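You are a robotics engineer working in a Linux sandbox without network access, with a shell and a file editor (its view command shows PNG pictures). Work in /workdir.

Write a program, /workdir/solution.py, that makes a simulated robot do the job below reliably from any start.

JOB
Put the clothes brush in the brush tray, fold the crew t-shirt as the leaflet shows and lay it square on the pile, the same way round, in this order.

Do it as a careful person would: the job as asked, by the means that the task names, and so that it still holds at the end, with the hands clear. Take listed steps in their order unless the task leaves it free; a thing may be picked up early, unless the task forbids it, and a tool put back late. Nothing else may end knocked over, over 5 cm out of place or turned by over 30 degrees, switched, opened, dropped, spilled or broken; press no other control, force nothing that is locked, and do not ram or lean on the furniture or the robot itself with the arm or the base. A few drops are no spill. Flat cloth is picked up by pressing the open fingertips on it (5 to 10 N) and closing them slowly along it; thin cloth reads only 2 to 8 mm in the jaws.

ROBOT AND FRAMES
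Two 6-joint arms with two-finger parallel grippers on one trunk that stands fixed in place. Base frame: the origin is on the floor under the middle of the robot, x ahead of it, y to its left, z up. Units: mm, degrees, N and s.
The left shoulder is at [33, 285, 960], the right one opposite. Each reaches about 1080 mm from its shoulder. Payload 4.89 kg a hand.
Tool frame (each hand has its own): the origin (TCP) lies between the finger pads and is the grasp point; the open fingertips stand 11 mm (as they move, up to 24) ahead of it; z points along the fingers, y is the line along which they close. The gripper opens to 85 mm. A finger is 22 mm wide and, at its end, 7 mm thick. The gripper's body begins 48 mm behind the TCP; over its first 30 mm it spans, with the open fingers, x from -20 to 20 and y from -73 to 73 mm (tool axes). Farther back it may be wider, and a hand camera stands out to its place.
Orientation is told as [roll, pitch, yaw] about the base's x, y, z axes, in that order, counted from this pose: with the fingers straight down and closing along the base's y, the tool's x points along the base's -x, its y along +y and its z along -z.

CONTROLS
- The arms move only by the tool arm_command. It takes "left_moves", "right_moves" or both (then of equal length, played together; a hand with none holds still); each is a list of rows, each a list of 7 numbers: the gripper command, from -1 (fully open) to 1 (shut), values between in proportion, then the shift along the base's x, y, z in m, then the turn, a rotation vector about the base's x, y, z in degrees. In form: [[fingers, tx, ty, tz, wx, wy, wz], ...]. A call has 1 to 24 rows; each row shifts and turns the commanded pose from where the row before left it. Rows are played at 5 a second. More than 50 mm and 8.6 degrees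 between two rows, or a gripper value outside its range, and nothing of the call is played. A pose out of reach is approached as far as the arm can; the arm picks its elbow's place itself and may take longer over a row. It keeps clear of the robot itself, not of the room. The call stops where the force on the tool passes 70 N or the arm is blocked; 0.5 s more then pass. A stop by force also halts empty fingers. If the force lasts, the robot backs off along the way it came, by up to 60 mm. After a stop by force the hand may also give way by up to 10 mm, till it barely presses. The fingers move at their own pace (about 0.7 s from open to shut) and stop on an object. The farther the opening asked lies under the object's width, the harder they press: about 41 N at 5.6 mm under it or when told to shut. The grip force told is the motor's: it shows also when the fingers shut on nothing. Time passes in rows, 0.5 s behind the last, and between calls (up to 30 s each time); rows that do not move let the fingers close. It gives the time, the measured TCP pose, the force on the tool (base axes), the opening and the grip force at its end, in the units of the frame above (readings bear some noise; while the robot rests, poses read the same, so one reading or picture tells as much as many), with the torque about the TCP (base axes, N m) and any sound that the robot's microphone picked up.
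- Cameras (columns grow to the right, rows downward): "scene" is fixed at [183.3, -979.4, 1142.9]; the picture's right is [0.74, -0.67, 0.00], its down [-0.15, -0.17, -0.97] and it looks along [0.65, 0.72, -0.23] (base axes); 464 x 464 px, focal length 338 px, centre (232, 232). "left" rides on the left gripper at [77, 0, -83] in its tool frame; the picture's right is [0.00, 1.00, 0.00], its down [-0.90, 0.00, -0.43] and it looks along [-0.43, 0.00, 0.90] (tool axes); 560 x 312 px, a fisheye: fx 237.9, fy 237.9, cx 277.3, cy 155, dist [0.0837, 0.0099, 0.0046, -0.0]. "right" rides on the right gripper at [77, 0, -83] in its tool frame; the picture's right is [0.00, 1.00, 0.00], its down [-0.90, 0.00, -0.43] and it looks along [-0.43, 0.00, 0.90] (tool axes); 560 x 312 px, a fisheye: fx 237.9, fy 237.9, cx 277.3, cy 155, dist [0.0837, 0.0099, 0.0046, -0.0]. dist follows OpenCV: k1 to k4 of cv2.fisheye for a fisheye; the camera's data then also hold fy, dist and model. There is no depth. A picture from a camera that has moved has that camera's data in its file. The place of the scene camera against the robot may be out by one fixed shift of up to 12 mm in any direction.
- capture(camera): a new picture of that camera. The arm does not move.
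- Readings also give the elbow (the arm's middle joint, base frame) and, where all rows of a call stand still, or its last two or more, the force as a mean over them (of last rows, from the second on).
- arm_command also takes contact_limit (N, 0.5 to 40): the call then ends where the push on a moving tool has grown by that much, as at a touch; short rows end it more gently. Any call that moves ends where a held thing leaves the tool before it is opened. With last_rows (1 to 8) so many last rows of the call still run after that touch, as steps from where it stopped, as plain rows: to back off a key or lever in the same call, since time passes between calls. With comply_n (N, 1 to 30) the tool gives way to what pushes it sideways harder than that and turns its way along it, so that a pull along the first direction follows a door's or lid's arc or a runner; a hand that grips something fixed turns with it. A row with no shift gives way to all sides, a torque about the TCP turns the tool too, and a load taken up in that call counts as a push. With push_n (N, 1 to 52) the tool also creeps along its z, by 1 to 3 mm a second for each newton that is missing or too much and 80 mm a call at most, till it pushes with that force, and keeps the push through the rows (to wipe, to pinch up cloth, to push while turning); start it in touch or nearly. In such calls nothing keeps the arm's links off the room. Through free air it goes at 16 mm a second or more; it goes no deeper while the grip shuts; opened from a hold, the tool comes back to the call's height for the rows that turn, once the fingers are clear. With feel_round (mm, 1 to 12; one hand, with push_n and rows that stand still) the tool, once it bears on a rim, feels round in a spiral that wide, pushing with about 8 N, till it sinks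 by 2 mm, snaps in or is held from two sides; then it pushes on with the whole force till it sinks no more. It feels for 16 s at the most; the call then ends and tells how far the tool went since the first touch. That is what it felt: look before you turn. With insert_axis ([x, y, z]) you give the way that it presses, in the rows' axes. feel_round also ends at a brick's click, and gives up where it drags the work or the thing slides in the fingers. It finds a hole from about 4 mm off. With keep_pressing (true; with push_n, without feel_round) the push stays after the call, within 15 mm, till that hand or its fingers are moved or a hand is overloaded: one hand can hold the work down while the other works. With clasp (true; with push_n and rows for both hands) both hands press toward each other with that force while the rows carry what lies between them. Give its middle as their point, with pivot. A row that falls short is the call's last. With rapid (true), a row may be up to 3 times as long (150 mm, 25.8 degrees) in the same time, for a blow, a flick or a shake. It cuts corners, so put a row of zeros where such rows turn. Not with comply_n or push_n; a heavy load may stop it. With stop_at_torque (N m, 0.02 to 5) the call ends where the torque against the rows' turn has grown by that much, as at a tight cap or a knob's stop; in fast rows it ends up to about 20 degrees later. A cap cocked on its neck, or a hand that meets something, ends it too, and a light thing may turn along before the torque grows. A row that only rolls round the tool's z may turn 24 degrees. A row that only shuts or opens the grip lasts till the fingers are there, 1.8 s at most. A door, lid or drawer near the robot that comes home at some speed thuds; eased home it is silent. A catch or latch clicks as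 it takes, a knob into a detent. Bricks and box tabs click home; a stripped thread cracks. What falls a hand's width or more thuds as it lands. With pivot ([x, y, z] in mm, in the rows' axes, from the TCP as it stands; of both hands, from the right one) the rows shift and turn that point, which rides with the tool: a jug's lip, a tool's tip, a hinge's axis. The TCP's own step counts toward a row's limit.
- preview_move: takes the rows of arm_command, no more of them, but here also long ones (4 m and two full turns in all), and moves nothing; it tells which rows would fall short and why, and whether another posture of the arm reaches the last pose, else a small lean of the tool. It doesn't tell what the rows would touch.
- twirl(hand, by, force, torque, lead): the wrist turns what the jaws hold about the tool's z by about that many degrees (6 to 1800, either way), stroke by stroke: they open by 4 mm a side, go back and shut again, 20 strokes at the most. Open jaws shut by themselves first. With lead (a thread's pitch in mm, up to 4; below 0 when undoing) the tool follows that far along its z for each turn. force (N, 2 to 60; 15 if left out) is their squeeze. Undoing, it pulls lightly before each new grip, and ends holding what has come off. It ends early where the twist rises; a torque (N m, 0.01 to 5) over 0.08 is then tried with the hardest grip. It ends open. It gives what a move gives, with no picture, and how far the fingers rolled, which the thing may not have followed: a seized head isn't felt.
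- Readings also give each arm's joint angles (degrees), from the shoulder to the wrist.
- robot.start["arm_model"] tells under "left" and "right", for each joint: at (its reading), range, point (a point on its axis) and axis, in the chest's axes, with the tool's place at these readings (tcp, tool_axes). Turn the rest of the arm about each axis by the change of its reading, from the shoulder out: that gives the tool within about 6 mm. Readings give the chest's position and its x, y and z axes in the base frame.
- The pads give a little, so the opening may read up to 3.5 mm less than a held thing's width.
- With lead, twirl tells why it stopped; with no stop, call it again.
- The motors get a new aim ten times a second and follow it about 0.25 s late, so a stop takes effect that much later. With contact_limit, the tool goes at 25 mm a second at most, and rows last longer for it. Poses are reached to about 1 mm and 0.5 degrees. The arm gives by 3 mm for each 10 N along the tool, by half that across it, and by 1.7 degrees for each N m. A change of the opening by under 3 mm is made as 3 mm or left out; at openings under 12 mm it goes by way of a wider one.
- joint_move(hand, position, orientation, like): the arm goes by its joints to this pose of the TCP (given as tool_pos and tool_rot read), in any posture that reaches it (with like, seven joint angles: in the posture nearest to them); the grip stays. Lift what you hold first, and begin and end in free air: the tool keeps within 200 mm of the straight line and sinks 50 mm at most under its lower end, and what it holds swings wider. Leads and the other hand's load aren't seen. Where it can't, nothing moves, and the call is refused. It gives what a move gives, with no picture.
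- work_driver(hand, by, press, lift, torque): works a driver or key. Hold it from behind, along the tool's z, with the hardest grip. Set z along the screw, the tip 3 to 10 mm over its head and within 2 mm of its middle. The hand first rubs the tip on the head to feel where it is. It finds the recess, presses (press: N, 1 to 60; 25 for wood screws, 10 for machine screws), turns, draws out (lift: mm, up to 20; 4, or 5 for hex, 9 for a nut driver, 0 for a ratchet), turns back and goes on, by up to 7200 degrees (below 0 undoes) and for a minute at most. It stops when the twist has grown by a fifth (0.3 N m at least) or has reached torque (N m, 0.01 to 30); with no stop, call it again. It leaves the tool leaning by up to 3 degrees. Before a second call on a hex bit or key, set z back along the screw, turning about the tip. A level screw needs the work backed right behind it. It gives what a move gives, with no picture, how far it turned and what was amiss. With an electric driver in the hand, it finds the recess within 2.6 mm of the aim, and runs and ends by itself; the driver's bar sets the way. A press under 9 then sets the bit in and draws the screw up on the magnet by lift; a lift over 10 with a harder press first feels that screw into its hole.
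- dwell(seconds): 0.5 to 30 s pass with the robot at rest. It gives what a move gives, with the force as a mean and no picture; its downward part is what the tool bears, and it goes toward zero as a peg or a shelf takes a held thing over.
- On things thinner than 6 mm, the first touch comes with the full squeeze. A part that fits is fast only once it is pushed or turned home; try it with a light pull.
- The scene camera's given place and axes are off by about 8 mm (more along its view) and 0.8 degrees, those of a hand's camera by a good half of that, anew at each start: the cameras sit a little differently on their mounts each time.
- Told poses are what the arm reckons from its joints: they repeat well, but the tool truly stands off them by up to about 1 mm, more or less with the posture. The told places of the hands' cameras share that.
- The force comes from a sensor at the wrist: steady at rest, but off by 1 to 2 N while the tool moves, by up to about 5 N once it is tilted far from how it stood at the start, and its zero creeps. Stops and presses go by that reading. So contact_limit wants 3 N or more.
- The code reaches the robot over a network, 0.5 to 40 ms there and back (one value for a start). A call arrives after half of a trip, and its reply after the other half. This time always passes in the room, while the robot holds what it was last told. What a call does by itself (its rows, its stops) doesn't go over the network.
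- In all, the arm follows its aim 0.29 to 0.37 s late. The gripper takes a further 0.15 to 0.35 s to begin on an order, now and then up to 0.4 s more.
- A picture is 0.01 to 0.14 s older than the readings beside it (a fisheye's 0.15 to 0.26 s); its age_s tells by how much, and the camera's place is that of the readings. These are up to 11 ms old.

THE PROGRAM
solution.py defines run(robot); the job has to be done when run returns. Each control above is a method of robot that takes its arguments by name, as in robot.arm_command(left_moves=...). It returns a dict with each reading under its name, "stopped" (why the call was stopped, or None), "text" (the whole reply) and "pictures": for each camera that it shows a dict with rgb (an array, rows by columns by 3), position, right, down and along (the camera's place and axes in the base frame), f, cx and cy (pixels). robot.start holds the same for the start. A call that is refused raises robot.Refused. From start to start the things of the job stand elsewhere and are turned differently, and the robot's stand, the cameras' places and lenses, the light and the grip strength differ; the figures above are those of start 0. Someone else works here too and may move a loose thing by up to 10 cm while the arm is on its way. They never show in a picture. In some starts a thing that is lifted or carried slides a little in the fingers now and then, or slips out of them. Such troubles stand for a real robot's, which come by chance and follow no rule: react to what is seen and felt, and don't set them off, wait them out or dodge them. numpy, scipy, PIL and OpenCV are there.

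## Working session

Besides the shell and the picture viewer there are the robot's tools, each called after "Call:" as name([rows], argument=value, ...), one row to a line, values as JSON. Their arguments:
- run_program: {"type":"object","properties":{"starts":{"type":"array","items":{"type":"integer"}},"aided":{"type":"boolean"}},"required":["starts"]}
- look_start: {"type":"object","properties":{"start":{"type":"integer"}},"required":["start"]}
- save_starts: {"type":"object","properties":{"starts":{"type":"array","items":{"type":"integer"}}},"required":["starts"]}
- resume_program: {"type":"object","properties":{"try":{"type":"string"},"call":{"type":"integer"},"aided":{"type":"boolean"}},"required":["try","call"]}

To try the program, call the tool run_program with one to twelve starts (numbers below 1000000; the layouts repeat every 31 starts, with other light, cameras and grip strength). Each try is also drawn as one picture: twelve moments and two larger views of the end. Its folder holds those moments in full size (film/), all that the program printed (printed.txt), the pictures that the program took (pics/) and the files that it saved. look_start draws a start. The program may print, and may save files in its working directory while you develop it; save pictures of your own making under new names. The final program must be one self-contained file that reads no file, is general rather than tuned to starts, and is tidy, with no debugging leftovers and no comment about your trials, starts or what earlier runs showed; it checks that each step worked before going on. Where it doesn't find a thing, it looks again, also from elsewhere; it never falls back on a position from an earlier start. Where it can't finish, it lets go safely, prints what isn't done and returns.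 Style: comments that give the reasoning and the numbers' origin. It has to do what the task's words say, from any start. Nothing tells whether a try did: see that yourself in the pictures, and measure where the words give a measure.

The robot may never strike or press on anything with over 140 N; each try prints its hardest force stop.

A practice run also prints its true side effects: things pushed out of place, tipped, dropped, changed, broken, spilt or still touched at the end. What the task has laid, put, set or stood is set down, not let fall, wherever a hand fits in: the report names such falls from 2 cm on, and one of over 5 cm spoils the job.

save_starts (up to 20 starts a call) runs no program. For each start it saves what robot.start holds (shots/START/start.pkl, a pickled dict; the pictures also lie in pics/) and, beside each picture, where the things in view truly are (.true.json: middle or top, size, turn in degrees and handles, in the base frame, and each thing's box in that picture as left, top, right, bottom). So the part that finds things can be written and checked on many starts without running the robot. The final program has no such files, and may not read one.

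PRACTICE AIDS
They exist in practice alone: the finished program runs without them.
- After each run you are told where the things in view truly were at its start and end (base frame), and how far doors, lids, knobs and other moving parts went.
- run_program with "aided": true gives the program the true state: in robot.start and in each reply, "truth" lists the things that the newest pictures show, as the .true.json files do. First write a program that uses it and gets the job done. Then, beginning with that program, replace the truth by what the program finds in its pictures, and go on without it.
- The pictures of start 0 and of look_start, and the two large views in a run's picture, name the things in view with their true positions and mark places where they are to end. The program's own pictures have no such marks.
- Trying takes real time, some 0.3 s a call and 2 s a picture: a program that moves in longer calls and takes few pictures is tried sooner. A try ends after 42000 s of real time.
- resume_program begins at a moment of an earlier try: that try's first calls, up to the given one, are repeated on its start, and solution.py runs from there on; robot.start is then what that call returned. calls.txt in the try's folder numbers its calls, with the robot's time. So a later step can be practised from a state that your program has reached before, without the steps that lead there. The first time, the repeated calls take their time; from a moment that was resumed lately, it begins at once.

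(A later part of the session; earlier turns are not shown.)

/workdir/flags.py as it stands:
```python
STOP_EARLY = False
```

```bash
cd /workdir; ls; wc -l core.py arms.py find.py dev.py flags.py job.py stubs.py
```

```text
arms.py
core.py
dev.py
dv.py
exp_push.py
find.py
flags.py
job.py
job_012.py
job_016.py
job_only.py
last.py
lay.py
lib.py
main.py
mk.sh
mock.py
mock2.py
mock3.py
mont.py
oldlib.py
pics
post.py
q1.py
rel.py
runs
shots
show.py
solution.py
start0
steps.py
stubs.py
t1.py
t10.py
t11.py
t2.py
t3.py
t4.py
t5.py
t6.py
t7.py
t8.py
t9.py
top.py
v
  165 core.py
  137 arms.py
  214 find.py
   20 dev.py
    1 flags.py
  557 job.py
   34 stubs.py
 1128 total
```

```bash
cd /workdir; cat job.py
```

```text
# ---------------------------------------------------------------- the job

WIDTH, FOLDED_LENGTH = 284.0, 365.0
REST = {'left': (vec(560, 560, 1080), tool(), 85), 'right': (vec(560, -620, 1080), tool(), 85)}
OTHER = {'left': 'right', 'right': 'left'}
UP = vec(0, 0, 1)


def mirrored(point, a, b):
    d = (b - a) / np.linalg.norm(b - a)
    return 2 * (a + d * ((point - a) @ d)) - point


def sink(turn, gap):
    """How far the lowest corner of the fingertips lies under their middle."""
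    return 11 * abs(turn[2, 0]) + (gap / 2 + 5) * abs(turn[2, 1]) + (13 * (gap / 85) ** 2.5 - 2) * turn[2, 2]


class Spot:
    """Where and how a hand comes down on cloth; rim is the cloth's edge there as (point, outward direction)."""

    def __init__(self, place, turn, gap, layers, floor=TABLE, rim=None, force=6.5):
        self.turn, self.gap, self.rim, self.force = turn, gap, rim, force
        self.level = floor + 1.5 * layers
        self.tip = at(place, floor + sink(turn, gap) + (0.9 * layers - 1) * (rim is None))


def bite(hand, point, inward, depth, gap, layers, yaw, least=0):
    """A pinch across the cloth's edge, the inner finger landing depth inside it."""
    place = point + heading(inward) * (depth - gap / 2)
    turn = leaning(hand, at(place, TABLE), yaw, (yaw + 90) % 180 - 90, least)
    if depth > gap + 3:
        spot = Spot(place, turn, gap, layers)
    else:
        spot = Spot(place, swung(turn, math.degrees(0.8 * layers / gap), inward), gap, layers, rim=True)
    spot.rim = point, -heading(inward)
    return spot


class Job:
    def __init__(self, robot):
        self.arms = Arms(robot)

    # ---- looking

    def look(self, *ways, **poses):
        self.arms.move(*ways, poses, {hand: () for hand in poses})
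        return [self.arms.picture(hand) for hand in poses]

    def overview(self, *ways, left=380, right=-300, back=0):
        return self.look(*ways, left=eye_at(vec(600 - back, left, 1290), 0, 7.5), right=eye_at(vec(600 - back, right, 1290), 0, 7.5))

    def search(self, what, finder):
        for place in ({}, dict(left=520, right=-480), dict(left=220, right=-180, back=50)):
            found = finder(self.overview(**place))
            if found is not None:
                return found
        raise GiveUp(what + ' not found')

    def survey(self):
        eyes = {'left': vec(600, 380, 1290), 'right': vec(600, -300, 1290)}
        turned = self.look(left=eye_at(eyes['left'], -90, 7.5), right=eye_at(eyes['right'], 90, 7.5))
        tilted = self.look(left=eye_at(eyes['left'], 0, 7.5, -40), right=eye_at(eyes['right'], 0, 7.5, 40))
        for hand, *pictures in zip(HANDS, self.overview(), turned, tilted):
            self.arms.mount[hand] = mount_error(*pictures)
        self.edge, self.left_end = self.search('table', find_table)
        self.tray = self.search('tray', self.see_tray)
        log('mount', *[m.round(2).tolist() for m in self.arms.mount.values()], 'table', self.edge, self.left_end)

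    def locate_pile(self):
        self.see_pile(self.search('pile', lambda pictures: find_pile(pictures[1:])))

    def see_pile(self, guess, z=PILE_TOP - 8):
        for back in range(0, 150, 10):
            pose = eye_at(at(guess(0, 230 + back), 1230), 0, -8)
            if reaches('right', *pose[:2]):
                break
        self.pile_view, = self.look(right=pose)
        self.pile = fit_pile([self.pile_view], guess, z) or self.search('pile', find_pile)
        log('pile', self.pile(0, 181), self.pile.angle); logtruth(self.arms, 'folded')

    # ---- brush and tray

    def see_tray(self, pictures):
        return find_tray(pictures, self.edge, self.left_end)

    def look_into_tray(self):
        """The tray, seen from straight above, and whether the brush lies in it."""
        for _ in range(3):
            pictures = self.look(left=eye_at(at(self.tray.centre, 1060), 0, -10))
            tray, before = self.see_tray(pictures), self.tray
            self.tray = tray or self.search('tray', self.see_tray)
            if tray and np.linalg.norm(tray.centre - before.centre) < 45:
                break
        brush = find_brush(*pictures)
        log('tray', self.tray.centre, self.tray.angle, self.tray.size, 'brush', brush); logtruth(self.arms, 'brush')
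        if not brush:
            return False
        ends = brush[0][:2] + np.outer([1, -1], heading(brush[1])) * BRUSH_SIZE[0] / 2 - self.tray.centre
        return np.all(np.abs(ends @ np.transpose([heading(self.tray.angle), heading(self.tray.angle + 90)])) < (90, 30))

    def stow_brush(self):
        def nearest_brush(pictures):
            brushes = [(np.linalg.norm(found[0] - picture.eye), *found, pictures)
                       for picture in pictures if (found := find_brush(picture))]
            return min(brushes, key=lambda item: item[0])[1:] if brushes else None

        for _ in range(7):
            top, angle, pictures = self.search('brush', nearest_brush)
            log('brush', top, angle); logtruth(self.arms, 'brush')
            hand = 'left' if stretch('left', top - 25 * UP, tool(angle)) < 816 else 'right'
            if not self.take_brush(hand, top, angle):
                continue
            if hand == 'left':
                self.brush_into_tray()
            else:
                self.set_brush_down(hand, self.free_spot(pictures), 0, TABLE)
            self.arms.move({hand: (at(self.arms.tip(hand), TABLE + 150),)}, {hand: (None, None, 85)})
            if hand == 'left' and self.look_into_tray():
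                return
        raise GiveUp('the brush is not in the tray')

    def take_brush(self, hand, top, angle):
        arms = self.arms
        arms.go(**{OTHER[hand]: REST[OTHER[hand]]})
        for _ in range(3):
            hover = top + 108 * UP
            found = find_brush(*self.look(**{hand: (hover, leaning(hand, hover, angle), 85)}))
            if not found:
                return False
            moved = np.linalg.norm(found[0] - top)
            top, angle = found
            if moved < 20:
                break
        arms.go(**{hand: (top + 10 * UP, leaning(hand, top, angle), 70)})
        stop = arms.go(**{hand: (top - 24 * UP,)}, contact_limit=8)
        if not stop:
            arms.go(**{hand: (None, None, 0)})
        rep(arms, 'brush grip')
        if stop or not self.holds_brush(hand):
            arms.move({hand: (None, None, 75)}, {hand: (top + 80 * UP,)})
            return False
        self.above_foot = arms.tip(hand)[2] - (top[2] - BRUSH_HEIGHT)
        arms.go(**{hand: (at(arms.tip(hand), max(top[2] + 10, TABLE + 100)),)}, step=30)
        return self.holds_brush(hand)

    def holds_brush(self, hand):
        return 28 < self.arms.gap(hand) < 50

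    def free_spot(self, pictures):
        """The clearest bit of table, for the brush lying along x, that both hands reach."""
        room = CELL * cv2.distanceTransform(np.uint8(plan_view(pictures, TABLE)[0] < 0.2), cv2.DIST_L2, 5)
        room = cv2.erode(room, np.ones((int(80 / CELL), 1)))[::4, ::4]
        for index in np.argsort(-room, axis=None):
            spot = GRID[::4, ::4].reshape(-1, 2)[index]
            if room.flat[index] < 26:
                break
            if spot[0] < 900 and abs(spot[1]) < 330 and all(stretch(hand, at(spot, TABLE + 10), tool()) < 808 for hand in HANDS):
                return spot
        raise GiveUp('no free place to pass the brush to the left hand')

    def set_brush_down(self, hand, spot, angle, floor):
        arms = self.arms
        down = at(spot, floor + self.above_foot)
        arms.move({hand: (at(spot, arms.tip(hand)[2]), tool(angle))}, {hand: (down + 30 * UP,)})
        if self.holds_brush(hand):
            arms.go(**{hand: (down - 14 * UP,)}, step=3.2, contact_limit=4)
        rep(arms, 'brush down')
        arms.move({hand: (None, None, 56)})

    def brush_into_tray(self):
        for offset in (vec(40, -200, 200), vec(0, -240, 300), vec(60, -130, 330)):
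            tray = self.see_tray(self.look(left=(at(self.tray.centre, TABLE) + offset, tool())))
            if tray or not self.holds_brush('left'):
                break
        self.tray = tray or self.tray
        log('tray', self.tray.centre, self.tray.angle)
        if self.holds_brush('left'):
            self.set_brush_down('left', self.tray.centre - 7 * heading(self.tray.angle), self.tray.angle - 180, TABLE + 4)

    def shift_tray(self, goal):
        """Drag the tray, just seen from above, by its left wall."""
        arms = self.arms
        for _ in range(4):
            tray = self.tray
            if np.linalg.norm(goal - tray.centre) < 16:
                return
            wall = at(tray.centre + heading(tray.angle) * (TRAY_SIZE[0] / 2 - 1), TABLE + 10)
            arms.move({'left': (wall + 60 * UP, tool(tray.angle - 90), 24)}, {'left': (wall + 22 * UP,)})
            if not arms.go(left=(wall,), contact_limit=5):
                arms.go(left=(None, None, 0))
                rep(arms, 'tray grip')
                if 1 < arms.gap('left') < 10:
                    arms.go(left=(wall + at(goal - tray.centre, 2.0),))
                    tray.centre = goal.copy()
            arms.move({'left': (None, None, 24)}, {'left': (arms.tip('left') + 60 * UP,)})
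            self.look_into_tray()
        raise GiveUp('the tray would not move')

    # ---- handling cloth

    def press(self, spots):
        """Open fingertips onto the cloth. spots: hand -> Spot."""
        arms = self.arms
        tips = {hand: spot.tip.copy() for hand, spot in spots.items()}
        arms.move({hand: (tips[hand] + 80 * UP, spot.turn, spot.gap) for hand, spot in spots.items()},
                  {hand: (tips[hand] + 35 * UP,) for hand in spots}, {hand: () for hand in spots}, batch=10)
        zero = {hand: arms.force(hand)[2] for hand in spots}
        for hand, spot in spots.items():
            if spot.rim:
                point, out = spot.rim
                offsets = edge_offsets(arms.picture(hand), point + np.outer([-4, 0, 4], [out[1], -out[0]]),
                                       np.tile(out, (3, 1)), spot.level, 18)
                log('  rim', hand, offsets)
                if np.isfinite(offsets).any():
                    tips[hand][:2] += np.nanmedian(offsets) * out
        arms.move({hand: (tips[hand] + 9 * UP,) for hand in spots}, {hand: (tips[hand],) for hand in spots})
        for _ in range(5):
            short = {hand: spot.force - (arms.force(hand)[2] - zero[hand]) for hand, spot in spots.items() if spot.force}
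            rep(arms, '  press')
            if all(-0.55 < value / spots[hand].force < 0.35 for hand, value in short.items()):
                break
            arms.go(**{hand: (arms.tip(hand) - np.clip(0.42 * value, -3, 2.7) * UP,) for hand, value in short.items()})

    def pinch(self, spots, closer=0.0, lift=14):
        arms = self.arms
        todo = dict(spots)
        for attempt in range(2):
            self.press(todo)
            for hand in todo: arms.picture(hand)
            shifts = {hand: at(heading(bearing(arms.tip(OTHER[hand]) - arms.tip(hand))) * closer * (len(todo) == 2), 1.6) for hand in todo}
            arms.go(**{hand: (arms.tip(hand) + shifts[hand], None, 0) for hand in todo})
            rep(arms, '  shut')
            arms.move({hand: (arms.tip(hand) + 3 * UP,) for hand in todo}, {hand: (arms.tip(hand) + lift * UP,) for hand in todo})
            rep(arms, '  pinched')
            self.peek(*spots)
            todo = {hand: spots[hand] for hand in todo if arms.gap(hand) < 0.8}
            if not todo:
                return
            for spot in todo.values():
                if spot.rim:
                    spot.tip[:2] -= 14 * spot.rim[1]
                    spot.rim = None
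                spot.gap = max(spot.gap, 40)
        raise GiveUp('the cloth would not come up')

    def let_go(self, *hands, gap=34, onward=vec(0, 0)):
        arms = self.arms
        rep(arms, '  before letting go'); self.peek(*hands)
        ways = [{hand: (None, None, gap) for hand in hands}]
        if onward.any():
            ways.append({hand: (arms.tip(hand) + at(onward, -5.0),) for hand in hands})
            ways[-1]['step'] = 20
        ways.append({hand: (arms.tip(hand) + at(onward, 35.0) - 45 * arms.turn(hand)[:, 2],) for hand in hands})
        arms.move(*ways)

    def peek(self, *hands):
        for hand in hands:
            self.arms.picture(hand)
        scene(self.arms)

    def fit(self, pictures, outline, guess, doubt, z):
        p, _, miss = fit_outline(pictures, outline, guess, doubt, z, hidden=lambda xy: over(self.pile, xy, 15))
        log('  guess', np.array(guess, float)); log('  FIT  ', p, 'seen', np.isfinite(miss).mean().round(2), 'good', np.mean(np.abs(miss) < 6).round(2))
        rep(self.arms, '  measured'); scene(self.arms)
        return p

    def measure(self, outline, guess, doubt, z):
        middle = Frame(*guess[:3])
        pictures = self.overview(left=max(middle(0, 60)[1], 120), right=min(middle(0, 600)[1], middle(0, 60)[1] - 440, 0))
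        return self.fit(pictures, outline, guess, doubt, z)

    def pile_side(self):
        return self.pile(-PILE_WIDTH / 2, vec(0, PILE_LENGTH))[:, 1].max()

    # ---- folding

    def spread(self):
        arms, edge = self.arms, self.edge
        heap = self.search('shirt', lambda pictures: find_heap(pictures, self.pile))
        middle = (heap.min(0) + heap.max(0)) / 2
        for back, side in ((270, 0), (310, 40), (250, -40)):
            eyes = [vec(heap[:, 0].max() - back, middle[1] + side + y, 1080) for y in (200, -170)]
            pictures = self.look(left=eye_at(eyes[0], 0, 7.5), right=eye_at(eyes[1], 0, 7.5))
            necks = [neck for picture in pictures if (neck := find_neck([picture], self.pile))]
            log('necks', [(n.origin, round(n.angle, 1)) for n in necks])
            if necks:
                break
        else:
            raise GiveUp("the shirt's collar was not found")
        neck = Frame(*np.mean([[*each.origin, each.angle] for each in necks], 0))
        shoulder, tab = neck(-149, top_edge(149) + 28), neck(141.5, 113)
        yaw = neck.angle + 12
        self.pinch({'left': Spot(shoulder, leaning('left', at(shoulder, TABLE), yaw, yaw, least=20), 40, 2),
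                    'right': Spot(tab, leaning('right', at(tab, TABLE + 28), neck.angle, neck.angle + 19, least=25), 40, 0, TABLE + 21, force=0)})

        hem_y = self.pile_side() + 65
        span, ahead = 585.0, 62.0
        high = TABLE + 387
        arms.move({'left': (arms.tip('left') + (-60, 40, 155),), 'right': (arms.tip('right') + (-80, -60, 175),)},
                  {'left': (vec(edge, hem_y + span - 40, high), tool(36)), 'right': (vec(edge, hem_y + 20, high + ahead), tool(-15))})
        rep(arms, 'up')
        arms.go(left=(vec(edge - 150, hem_y + span, high), tool(72)), right=(vec(edge - 150, hem_y, high + ahead), tool(-30)), step=30)
        while span < 635:
            tension = (arms.force('right')[1] - arms.force('left')[1]) / 2
            rep(arms, f'hang span {span} tension {tension:.1f}')
            if tension > 1.9:
                break
            span += 10
            arms.go(left=(vec(edge - 150, hem_y + span, high),))
        self.peek('right')
        apart = math.hypot(span, ahead)
        arms.move({'left': (vec(edge - 90, hem_y + span, TABLE + 37),), 'right': (vec(edge - 90 + 0.3 * ahead, hem_y, TABLE + 37 + ahead),)},
                  {'left': (vec(edge + 40, hem_y + span, TABLE + 42),), 'right': (vec(edge + 40 + ahead, hem_y, TABLE + 42),)})
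        rep(arms, 'edge')
        hem = vec(edge + 450, hem_y, TABLE + 18)
        while stretch('right', hem, tool(-30, 44, 20)) > 803:
            hem[0] -= 5
        lead = 140 - ahead
        while stretch('left', hem + (lead, apart, 3), tool(60, 46, 15)) > 803:
            lead -= 5
        ways = []
        for part in (0.55, 1.0):
            right = arms.tip('right') + part * (hem - arms.tip('right'))
            dx = -ahead + (lead + ahead) * (0.3 if part < 1 else 1)
            left = right + (dx, math.sqrt(apart ** 2 - dx ** 2), 3)
            swing = math.degrees(math.asin((dx + ahead) / apart))
            ways.append({'left': (left, leaning('left', left, 72 - swing)), 'right': (right, leaning('right', right, -30 - swing))})
        arms.move(*ways, step=36)
        rep(arms, 'far')
        angle = bearing(left - right) - 5.8
        frame = Frame(*left[:2], angle)
        frame = Frame(*frame(-145, -62), angle)
        travel, spin, tilt, sweep = 147, -60, 40, 40
        back = -travel * at(frame.across, 0.0)
        end = right + back + 4 * UP
        arms.move({'right': (right + 0.45 * back + 45 * UP,)},
                  {'right': (end, leaning('right', end, spin - swing, angle - 75, least=tilt))}, step=30)
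        self.let_go('right', gap=24, onward=-sweep * frame.across)
        self.let_go('left', gap=30)
        return self.measure(spread_outline, [*frame.origin, angle, 140, 140, -HALF, LENGTH, 0, 0],
                            [40, 40, 6, 25, 40, 12, 15, 12, 12], TABLE + 6)

    def fold_near_side(self, p):
        arms, frame = self.arms, Frame(*p[:3])
        far_top, far_hem, near_hem, length, du, dv = p[3:]
        near_top = np.clip(0.6 * far_top - 1.6 * WIDTH / 2, -152, -128)
        near_end = np.clip(far_hem - far_top + near_top, -168, -118)
        line = frame(near_top, 37), frame(near_end, length)
        gap, depth, room, tilt, sweep = 40, 30, 3, 20, 45
        inward = frame.angle - 90
        rims = {'left': frame(-TOP_EDGE[-1][0] - du + 2, TOP_EDGE[-1][1] + dv + 5), 'right': frame(near_hem, length - 18)}
        yaws = {'left': frame.angle - 180, 'right': frame.angle}
        spots, goals = {}, {}
        for hand, more, beyond in (('left', 8, -10), ('right', 0, -12)):
            deep = max(depth + more, self.edge + room + gap / 2 - rims[hand][0])
            spots[hand] = bite(hand, rims[hand], inward, deep, gap, 2, yaws[hand])
            if rims[hand][0] < self.edge + 12:
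                spots[hand].rim = None
            goals[hand] = at(mirrored(rims[hand] + deep * frame.across, *line) + beyond * frame.across, TABLE + 25)
            log('  rim', rims[hand], 'deep', deep)
        log('  near', near_top, near_end)
        self.pinch(spots)
        middle, end = {}, {}
        for hand in HANDS:
            start, goal = arms.tip(hand), goals[hand]
            end[hand] = (goal, leaning(hand, goal, yaws[hand], inward, least=-tilt))
            middle[hand] = ((start + goal) / 2 + 0.36 * np.linalg.norm(goal - start) * UP, tool(yaws[hand]))
        arms.move(middle, end, step=38)
        self.let_go(*HANDS, gap=26, onward=sweep * frame.across)
        return self.measure(folded_outline, [*p[:3], far_top, far_hem, near_top, near_end, length, length],
                            [20, 20, 3, 8, 8, 25, 25, 8, 8], TABLE + 9)

    def draw_near(self, p):
        arms, frame = self.arms, Frame(*p[:3])
        far_top, far_end, near_top, near_end, far_length, length = p[3:]
        skew = math.degrees(math.atan2(near_top - near_end, length))
        collar_y = max(min(self.left_end - 200, 530), self.pile_side() + 10 + max(far_length, length))
        goal = Frame(self.edge + 16 - near_top, collar_y, 90 + skew)
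        points = {'left': (near_top + 22, 85), 'right': (near_end + 22, length - 45)}
        spots = {}
        for hand, point in points.items():
            place = frame(*point)
            spots[hand] = Spot(place, leaning(hand, at(place, TABLE), frame.angle - 90, frame.angle - 90), 30, 4, force=5.5)
        self.press(spots)
        spin = Rotation.from_euler('z', goal.angle - frame.angle, degrees=True).as_matrix()
        arms.move({hand: (at(goal(*point), arms.tip(hand)[2]), spin @ arms.turn(hand)) for hand, point in points.items()}, step=32, batch=7)
        arms.go(**{hand: (arms.tip(hand) + 70 * UP,) for hand in HANDS})
        return self.measure(folded_outline, [*goal.origin, goal.angle, *p[3:]], [30, 30, 4, 8, 8, 12, 12, 8, 8], TABLE + 9)

    def pinch_end(self, p, gap, depth, layers):
        """Pinch both corners of the end opposite the collar. Returns the cloth's points at the fingertips."""
        frame = Frame(*p[:3])
        _, far_end, _, near_end, far_length, near_length = p[3:]
        inset = min(24, (far_end - near_end - 232) / 2)
        inward = bearing(frame(far_end, far_length) - frame(near_end, near_length)) + 90
        far = bite('left', frame(far_end - inset, far_length), inward, depth, gap, layers, inward - 90)
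        lean = round(math.degrees(math.acos(-far.turn[2, 2])))
        near = bite('right', frame(near_end + inset, near_length), inward, depth, gap, layers, inward - 90, least=lean + 6)
        log('  lean', lean)
        self.pinch({'left': far, 'right': near})
        return {hand: self.arms.tip(hand)[:2] + heading(inward) * gap / 2 for hand in HANDS}

    def fold_hem(self, p):
        arms, flat = self.arms, Frame(*p[:3])
        far_top, far_end, near_top, near_end, _, _ = p[3:]
        gap, depth, sweep, tilt = V['hem']
        held = {hand: flat.of(place) for hand, place in self.pinch_end(p, gap, depth, 4).items()}
        aside = (far_top + near_top - far_end - near_end) / 2
        crease = FOLDED_LENGTH + 4
        free = np.mean([v for _, v in held.values()]) - crease
        slide = max(flat(0, crease)[1] - 120, 25)
        frame = Frame(*flat(0, slide), flat.angle)
        log('  held', held, 'free', free, 'slide', slide)

        def way(frame, along, height, part):
            poses = {}
            for hand, (u, v) in held.items():
                tip = at(frame(u + aside * part, crease + along * (v - crease)), TABLE + height)
                toward = bearing(tip - BASE[hand]) + (-15 if hand == 'left' else 15) * (part < 1)
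                poses[hand] = (tip, leaning(hand, tip, frame.angle - 90, toward, least=12))
            if part == 1 and tilt:
                poses['left'] = (poses['left'][0], tool(frame.angle - 90, tilt, frame.angle - 180))
            return poses

        arms.move(way(frame, 160 / free, free - 5, 0.2), way(frame, 0, free - 5, 0.5), step=42)
        rep(arms, 'apex')
        arms.move({hand: () for hand in HANDS})
        collar = np.transpose([(far_top, 110), *shoulders(far_top, near_top), (near_top, 110)])
        q, _, miss = fit_outline([arms.picture(hand) for hand in HANDS], lambda q: Frame(*q)(*collar),
                                 [*frame.origin, frame.angle], [15, 30, 3], TABLE + 6)
        log('  collar', frame.origin, frame.angle, q, np.mean(np.abs(miss) < 6).round(2)); scene(arms)
        if np.mean(np.abs(miss) < 6) > 0.4:
            frame = Frame(*q)
        arms.move(way(frame, -1, 32, 1), step=36)
        self.let_go(*HANDS, gap=26, onward=sweep * frame.up)
        far, near = (far_top + far_end) / 2, (near_top + near_end) / 2
        return self.measure(folded_outline, [*frame.origin, frame.angle, far_top, far, near_top, near, FOLDED_LENGTH, FOLDED_LENGTH],
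                            [15, 20, 3, 6, 10, 6, 10, 25, 25], TABLE + 13)

    # ---- the pile

    def push_pile(self, goal):
        """One stroke with the open fingers against the lower shirt. Returns where the pile should now lie."""
        arms, frame = self.arms, self.pile
        way, spin = goal(*PILE_MIDDLE) - frame(*PILE_MIDDLE), goal.angle - frame.angle
        side = max((-90, 0, 90), key=lambda side: heading(frame.angle + spin / 2 + side) @ way)
        inward = heading(frame.angle + spin / 2 + side)
        leftward = vec(-inward[1], inward[0])
        length = max(way @ inward, 2)
        slant = np.clip(1.15 * (way @ leftward) / length, -0.45, 0.45)
        depth = PILE_WIDTH / 2 if side else 368 - PILE_MIDDLE[1]
        aside = np.clip(depth * slant + 125 ** 2 * math.radians(spin) / length, -85, 85)

        def pose(part, back=0.0, up=0.0):
            angle = frame.angle + side + spin * part
            place = frame(*PILE_MIDDLE) + part * length * (inward + slant * leftward)
            place += aside * heading(angle - 90) - (depth + 4 + back) * heading(angle)
            turn = eased('right', at(place, TABLE + 5), tool(angle, 16, angle))
            return {'right': (at(place, TABLE + 6 + up + sink(turn, 85)), turn, 85)}

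        log('  stroke side', side, 'slant', round(slant, 2), 'aside', round(aside), 'way', way, 'spin', round(spin, 1))
        arms.move(pose(0, 24, 90), pose(0, 24))
        arms.move(pose(0), pose(0.5), pose(1), step=28, batch=8)
        rep(arms, '  pushed')
        arms.move(pose(1, 20), pose(1, 30, 100))
        return Frame.about(frame(*PILE_MIDDLE) + length * (inward + slant / 1.15 * leftward), PILE_MIDDLE, goal.angle)

    def bring_pile(self, p):
        crease_y = folded_outline(p)[:, 1].min()
        goal = Frame.about(vec(self.edge + 188, min(crease_y - 205, -70)), PILE_MIDDLE, 5)
        log('goal', goal(0, 181))
        self.arms.go(left=REST['left'])
        self.see_pile(self.pile)
        self.pile_home = self.pile
        for _ in range(3):
            self.see_pile(self.push_pile(goal))
            if np.linalg.norm(self.pile(*PILE_MIDDLE) - goal(*PILE_MIDDLE)) < 45:
                break
        self.print_patch = chest(self.pile_view, self.pile, PILE_TOP, 0)
        return p

    def turn_over(self, p):
        arms, flat, pile = self.arms, Frame(*p[:3]), self.pile
        far_top, far_end, near_top, near_end, far_length, near_length = p[3:]
        gap, depth, beyond, tilt, opening, low = V['lay']
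        length = (far_length + near_length) / 2
        top, bottom = flat((far_top + near_top) / 2, 37), flat((far_end + near_end) / 2, length)
        packet = Frame.about(top, (0, 37), bearing(top - bottom))
        held = {hand: packet.of(place) for hand, place in self.pinch_end(p, gap, depth, 8).items()}
        down = np.mean([v for _, v in held.values()])
        log('  held', held)

        def hanging(place, angle, height):
            tips = {hand: at(place + u * heading(angle), height + v - down) for hand, (u, v) in held.items()}
            return {hand: (tip, leaning(hand, tip, angle, least=10)) for hand, tip in tips.items()}

        def laying(along, height, lean):
            tips = {hand: at(pile(-u, along + (v - down) * (along > 100)), PILE_TOP + height + (v - down) * (along <= 100))
                    for hand, (u, v) in held.items()}
            return {hand: (tip, leaning(hand, tip, pile.angle + 90, pile.angle, least=lean)) for hand, tip in tips.items()}

        clear = PILE_TOP + down + 25
        lifted = packet(-30, down - 90)
        arms.move(hanging(packet(-10, down - 45), packet.angle - 90, TABLE + 190), hanging(lifted, packet.angle - 90, clear), step=42)
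        rep(arms, 'hang'); self.peek(*HANDS)
        arms.move(hanging((lifted + pile(0, 110)) / 2, pile.angle + 55, clear), laying(-beyond, down + 20, 45), batch=9)
        rep(arms, 'over the pile'); self.peek(*HANDS)
        end = down + (365 - length) / 2
        arms.move(laying(-beyond + 5, down - 15, 45), laying(end - beyond - 10, low + 22, tilt), laying(end, low, tilt), step=32, batch=9)
        self.let_go(*HANDS, gap=opening)
        self.arms.go(left=REST['left'])
        self.see_pile(pile, PILE_TOP + 4)
        frame, match = find_chest(self.pile_view, self.print_patch, pile, PILE_TOP + 16)
        log('  print at', pile.of(frame(*PILE_MIDDLE)) - PILE_MIDDLE, frame.angle - pile.angle, match); rep(arms, '  measured'); scene(arms)
        self.inspect()

    def return_pile(self, _):
        for _ in range(4):
            home, pile = self.pile_home, self.pile
            if np.linalg.norm(home(*PILE_MIDDLE) - pile(*PILE_MIDDLE)) + 3 * abs(home.angle - pile.angle) < 15:
                break
            self.see_pile(self.push_pile(home), PILE_TOP + 4)
        scene(self.arms)

    def inspect(self):
        self.look(right=eye_at(at(self.pile(330, 180), 900), self.pile.angle + 90, 30))
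        self.arms.go(right=(self.arms.tip('right') + 120 * UP,))


def variant(k):
    return dict(hem=((40, 30, 0, 0), (30, 24, 35, 25), (40, 30, 35, 25))[k % 3],
                lay=((50, 40, 35, 50, 26, 20), (40, 30, 35, 50, 20, 16), (40, 30, 60, 36, 26, 20), (32, 26, 50, 58, 20, 14))[k % 4])


V = variant(start_no() // 31 - 3)


def run(robot):
    job = Job(robot)
    log(V)
    try:
        job.survey()
        job.stow_brush()
        home = job.tray.centre.copy()
        job.shift_tray(vec(home[0], job.left_end - 85))
        job.locate_pile()
        p = job.spread()
        for step in (job.fold_near_side, job.draw_near, job.fold_hem, job.bring_pile, job.turn_over, job.return_pile):
            log('==', step.__name__)
            p = step(p)
        job.look_into_tray(); job.shift_tray(home)
        job.overview()
    except (GiveUp, robot.Refused) as trouble:
        print('Not done:', trouble); log('Not done:', trouble)
```

```bash
cd /workdir; cat core.py arms.py
```

```text
import copy
import math
import re
import numpy as np
import cv2
from scipy.optimize import least_squares
from scipy.spatial.transform import Rotation

HANDS = ('left', 'right')
TABLE = 740.0


def vec(*values):
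    return np.array(values, float)


def heading(degrees):
    return vec(math.cos(math.radians(degrees)), math.sin(math.radians(degrees)))


def bearing(direction):
    return math.degrees(math.atan2(direction[1], direction[0]))


def at(xy, z):
    xy = np.asarray(xy, float)[..., :2]
    return np.concatenate([xy, np.broadcast_to(z, xy.shape[:-1])[..., None]], -1)


# ---------------------------------------------------------------- pictures

class Picture:
    """A hand camera's picture with a colour score: 0 on the table, 1 on cloth."""

    def __init__(self, data):
        self.data = data
        self.axes = np.transpose([data['right'], data['down'], data['along']])
        self.eye = vec(*data['position'])
        self.rgb = cv2.GaussianBlur(data['rgb'].astype(np.float32), (0, 0), 0.6)
        red, green, blue = np.moveaxis(self.rgb, -1, 0)
        warmth = (red - blue) / (red + blue + 6)
        lit = self.rgb.max(-1) > 50
        cold = warmth[lit & (warmth < -0.07)]
        warm = warmth[lit & (warmth > 0.35) & (green < 0.75 * red)]
        table = np.median(cold) if cold.size > 500 else -0.22
        cloth = np.median(warm) if warm.size > 500 else 0.58
        self.score = ((warmth - table) / (cloth - table)).astype(np.float32)

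    def remounted(self, mount):
        """The same picture from a camera turned (3 angles) and shifted (3 lengths) in its own axes."""
        other = copy.copy(self)
        other.axes = self.axes @ Rotation.from_rotvec(mount[:3], degrees=True).as_matrix()
        other.eye = self.eye + self.axes @ mount[3:]
        return other

    def pixel(self, points):
        d = self.data
        x, y, z = np.moveaxis((np.asarray(points, float) - self.eye) @ self.axes, -1, 0)
        r = np.maximum(np.hypot(x, y), 1e-9)
        angle = np.arctan2(r, z)
        scale = angle * np.polyval([*d['dist'][::-1], 1], angle ** 2) / r
        return np.stack([d['cx'] + d['f'] * x * scale, d['cy'] + d['fy'] * y * scale], -1)

    def sample(self, image, points):
        """The image's values at a 2-D array of points; NaN outside the picture."""
        uv = self.pixel(points).astype(np.float32)
        return cv2.remap(image, uv[..., 0], uv[..., 1], cv2.INTER_LINEAR,
                         borderMode=cv2.BORDER_CONSTANT, borderValue=[math.nan] * 3)


def edge_offsets(picture, points, normals, z, span):
    """How far along each normal cloth gives way to bare table (NaN where it doesn't)."""
    steps = np.arange(-span - 9, span + 10, 1.0)
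    s = picture.sample(picture.score, at(points[:, None] + steps[:, None] * normals[:, None], z))
    before, inner, outer, after = s[:, :-19], s[:, 9:-10], s[:, 10:-9], s[:, 19:]
    hit = (before > 0.7) & (inner >= 0.5) & (outer < 0.5) & (after < 0.2)
    offsets = steps[9:-10] + (inner - 0.5) / np.maximum(inner - outer, 1e-6)
    offsets = np.where(hit, offsets, np.inf)
    best = offsets[np.arange(len(points)), np.abs(offsets).argmin(1)]
    return np.where(np.isfinite(best), best, np.nan)


def along_outline(corners, counts):
    points, normals = [], []
    for a, b, n in zip(corners, corners[1:], counts):
        d = (b - a) / np.linalg.norm(b - a)
        points.append(a + (np.arange(n)[:, None] + 0.5) / max(n, 1) * (b - a))
        normals.append(np.tile([d[1], -d[0]], (n, 1)))
    return np.concatenate(points), np.concatenate(normals)


def fit_outline(pictures, outline, guess, doubt, z, spans=(60, 45, 30, 20, 14, 14), hidden=None):
    guess, doubt = np.array(guess, float), np.array(doubt, float)
    p = guess.copy()
    counts = np.ceil(np.linalg.norm(np.diff(outline(p), axis=0), axis=1) / 6).astype(int)
    for span in spans:
        points, normals = along_outline(outline(p), counts)
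        slopes = np.stack([((along_outline(outline(p + e), counts)[0] - points) * normals).sum(1) / 0.1
                           for e in np.eye(len(p)) * 0.1], 1)
        offsets = np.stack([edge_offsets(pic, points, normals, z, span) for pic in pictures])
        nearness = np.stack([np.linalg.norm(at(points, z) - pic.eye, axis=1) ** -4 for pic in pictures])
        nearness = nearness / nearness.max(0) * np.isfinite(offsets)
        seen = nearness.sum(0) > 0
        if hidden:
            seen &= ~hidden(points)
        offset = np.nansum(offsets * nearness, 0) / np.maximum(nearness.sum(0), 1e-9)
        step = np.zeros(len(p))
        for _ in range(5):
            miss = offset - slopes @ step
            w = seen / (1 + (miss / (span / 4)) ** 2) / 10 ** 2
            step = np.linalg.solve(slopes.T @ (slopes * w[:, None]) + np.diag(doubt ** -2),
                                   slopes.T @ (w * offset) + (guess - p) / doubt ** 2)
        p += step
    miss = np.where(seen, offset - slopes @ step, np.nan)
    return p, points + normals * np.nan_to_num(offset)[:, None], miss


# ---------------------------------------------------------------- the shirt's shape

LENGTH, HALF = 677.0, 248.0
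TOP_EDGE = [(0, 21), (35, 18), (60, 11), (78, 0), (92, 15), (145, 37), (207, 62), (365, 148)]
CUFF_LOW, ARMPIT = (297, 272), (HALF, 255)


class Frame:
    """Places on the shirt: u across it, v down from the collar's points."""

    def __init__(self, x, y, angle):
        self.origin, self.angle = vec(x, y), angle
        self.up, self.across = heading(angle), heading(angle - 90)

    @classmethod
    def about(cls, place, point, angle):
        """The frame at this angle whose point (u, v) lies at place."""
        return cls(*place[:2] - cls(0, 0, angle)(*point), angle)

    def __call__(self, u, v):
        return self.origin + np.multiply.outer(u, self.across) - np.multiply.outer(v, self.up)

    def of(self, xy):
        rel = np.asarray(xy)[..., :2] - self.origin
        return vec(rel @ self.across, -rel @ self.up)


def top_edge(u):
    return float(np.interp(abs(u), *zip(*TOP_EDGE)))


def shoulders(u_far, u_near):
    inner = [(u, v) for u, v in TOP_EDGE if u < 100]
    return [(u_far, top_edge(u_far)), *inner[:0:-1], *[(-u, v) for u, v in inner], (u_near, top_edge(u_near))]


def spread_outline(p):
    far_top, far_hem, near_hem, length, du, dv = p[3:]
    corners = [(far_hem, length), *shoulders(far_top, -TOP_EDGE[-2][0]),
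               (-TOP_EDGE[-1][0] - du, TOP_EDGE[-1][1] + dv), (-CUFF_LOW[0] - du, CUFF_LOW[1] + dv),
               (-ARMPIT[0], ARMPIT[1]), (near_hem, length), (far_hem, length)]
    return Frame(*p[:3])(*np.transpose(corners))


def folded_outline(p):
    far_top, far_end, near_top, near_end, far_length, near_length = p[3:]
    corners = [(far_end, far_length), *shoulders(far_top, near_top), (near_end, near_length), (far_end, far_length)]
    return Frame(*p[:3])(*np.transpose(corners))


# ---------------------------------------------------------------- arms

TIP = 23.0
BASE = {'left': vec(60, 420, 960), 'right': vec(60, -420, 960)}
DOWN = np.diag([-1.0, 1.0, -1.0])
CAMERA = vec(77, 0, -83)


class GiveUp(Exception):
    pass


def swung(turn, tilt, toward):
    """The turn, with the fingertips swung by tilt toward a bearing."""
    return Rotation.from_rotvec(at(heading(toward - 90), 0.0) * tilt, degrees=True).as_matrix() @ turn


def tool(yaw=0.0, tilt=0.0, toward=0.0):
    """Fingers down, closing along y turned by yaw; then swung."""
    return swung(Rotation.from_euler('z', yaw, degrees=True).as_matrix() @ DOWN, tilt, toward)


def stretch(hand, tip, turn):
    wrist = np.asarray(tip, float) - (TIP + 242) * turn[:, 2] - BASE[hand]
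    side = 1 if hand == 'left' else -1
    plane = bearing(wrist) + side * math.degrees(math.asin(134 / max(np.hypot(*wrist[:2]), 135)))
    normal = at(heading(plane + 90), 0.0)
    link = np.cross(turn[:, 2], normal)
    return np.linalg.norm(wrist - normal * (wrist @ normal) - 100 * link / np.linalg.norm(link))


def reaches(hand, tip, turn):
    return stretch(hand, tip, turn) <= 805


def leaning(hand, tip, yaw, toward=None, least=0):
    """The most upright turn with which the hand reaches tip (failing that, the best one)."""
    if toward is None:
        toward = bearing(tip[:2] - BASE[hand][:2]) + (8 if hand == 'left' else -8)
    turns = [tool(yaw, tilt, toward) for tilt in range(least, 62, 2)]
    return min(turns, key=lambda turn: max(stretch(hand, tip, turn), 798))


def eased(hand, tip, turn):
    """The turn, with the fingers swung away from the shoulder as far as the reach needs."""
    turns = [swung(turn, tilt, bearing(tip - BASE[hand])) for tilt in range(0, 26)]
    return min(turns, key=lambda turn: max(stretch(hand, tip, turn), 808))


def roll(hand, tip, turn):
    """The hand's yaw counted from its arm's direction; the wrist cannot take this past 180 degrees."""
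    *_, z, w = Rotation.from_matrix(turn @ DOWN).as_quat()
    return (2 * math.degrees(math.atan2(z, w)) - bearing(tip - BASE[hand]) + 180) % 360 - 180


class Arms:
    def __init__(self, robot):
        self.robot, self.now = robot, robot.start
        self.aim = {hand: self.pose(hand) for hand in HANDS}
        self.jaw = {hand: (0.0 if self.now[hand + '_gripper_force'] > 2 else self.gap(hand)) for hand in HANDS}
        self.mount = {hand: np.zeros(6) for hand in HANDS}

    def pose(self, hand):
        turn = Rotation.from_euler('xyz', self.now[hand + '_tool_rot'], degrees=True).as_matrix() @ DOWN
        return vec(*self.now[hand + '_tool_pos']) + TIP * turn[:, 2], turn

    def tip(self, hand):
        return self.aim[hand][0].copy()

    def turn(self, hand):
        return self.aim[hand][1]

    def gap(self, hand):
        return self.now[hand + '_finger_gap']

    def force(self, hand):
        return vec(*self.now[hand + '_ft_force'])

    def picture(self, hand):
        self.shot = self.robot.capture(camera=hand)
        return Picture(self.shot['pictures'][hand]).remounted(self.mount[hand])

    def move(self, *ways, step=45.0, batch=14, **options):
        """Each way maps a hand to (tip, turn, gap); None keeps a value. Returns why it stopped, or None."""
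        hands = [hand for hand in HANDS if any(hand in way for way in ways)]
        rows, ends = {hand: [] for hand in hands}, []
        for way in ways:
            goals, halfway, far_round = {}, {}, False
            for hand in hands:
                tip, turn, gap = (*way.get(hand, ()), None, None, None)[:3]
                old_tip, old_turn = self.aim[hand]
                tip = old_tip if tip is None else np.asarray(tip, float)
                goals[hand] = tip, eased(hand, tip, old_turn if turn is None else turn)
                self.jaw[hand] = self.jaw[hand] if gap is None else gap
                rolls, middle = [roll(hand, *pose) for pose in (self.aim[hand], goals[hand])], (tip + old_tip) / 2
                far_round |= np.ptp(rolls) > 140
                halfway[hand] = (middle, leaning(hand, middle, np.mean(rolls) + bearing(middle - BASE[hand]))) if hand in way else goals[hand]
            for poses in [halfway] * bool(far_round) + [goals]:
                count, legs = 1, {}
                for hand, (tip, turn) in poses.items():
                    old_tip, old_turn = self.aim[hand]
                    shift = tip - old_tip - TIP * (turn[:, 2] - old_turn[:, 2])
                    spin = Rotation.from_matrix(turn @ old_turn.T).as_rotvec(degrees=True)
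                    count = max(count, math.ceil(np.linalg.norm(shift) / way.get('step', step)),
                                math.ceil(np.linalg.norm(spin) / 8.4))
                    self.aim[hand], legs[hand] = (tip, turn), (shift / 1000, spin)
                for hand, (shift, spin) in legs.items():
                    fingers = float(np.clip(1 - self.jaw[hand] / 42.5, -1, 1))
                    rows[hand] += [[fingers, *map(float, shift / count), *map(float, spin / count)]] * count
            ends.append(len(rows[hands[0]]))
        total = ends[-1]
        size = math.ceil(total / math.ceil(total / batch))
        for first in range(0, total, size):
            self.now = self.robot.arm_command(**{hand + '_moves': rows[hand][first:first + size] for hand in hands},
                                              **options)
            if self.now['stopped']:
                break
        for hand in hands:
            if self.now['stopped'] or np.linalg.norm(self.pose(hand)[0] - self.aim[hand][0]) > 9:
                log('   !off', hand, (self.now['stopped'] or '')[:90], self.aim[hand][0], self.pose(hand)[0])
                self.aim[hand] = self.pose(hand)
        stop = self.now['stopped']
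        if stop and 'left the tool' in stop and all(self.jaw[hand] > 10 for hand in hands):
            row = first + int(re.search(r'\d+', stop)[0])
            return self.move(*[way for way, end in zip(ways, ends) if end >= row], step=step, batch=batch, **options)
        return stop

    def go(self, step=45.0, contact_limit=None, **way):
        return self.move(way, step=step, **({'contact_limit': contact_limit} if contact_limit else {}))


def eye_at(eye, yaw, tilt, aside=0.0):
    """Hand pose that puts the camera at eye, the open fingers swung by tilt toward the picture's bottom."""
    turn = swung(tool(yaw, tilt, yaw), aside, yaw + 90)
    return eye - turn @ CAMERA + TIP * turn[:, 2], turn, 85
```

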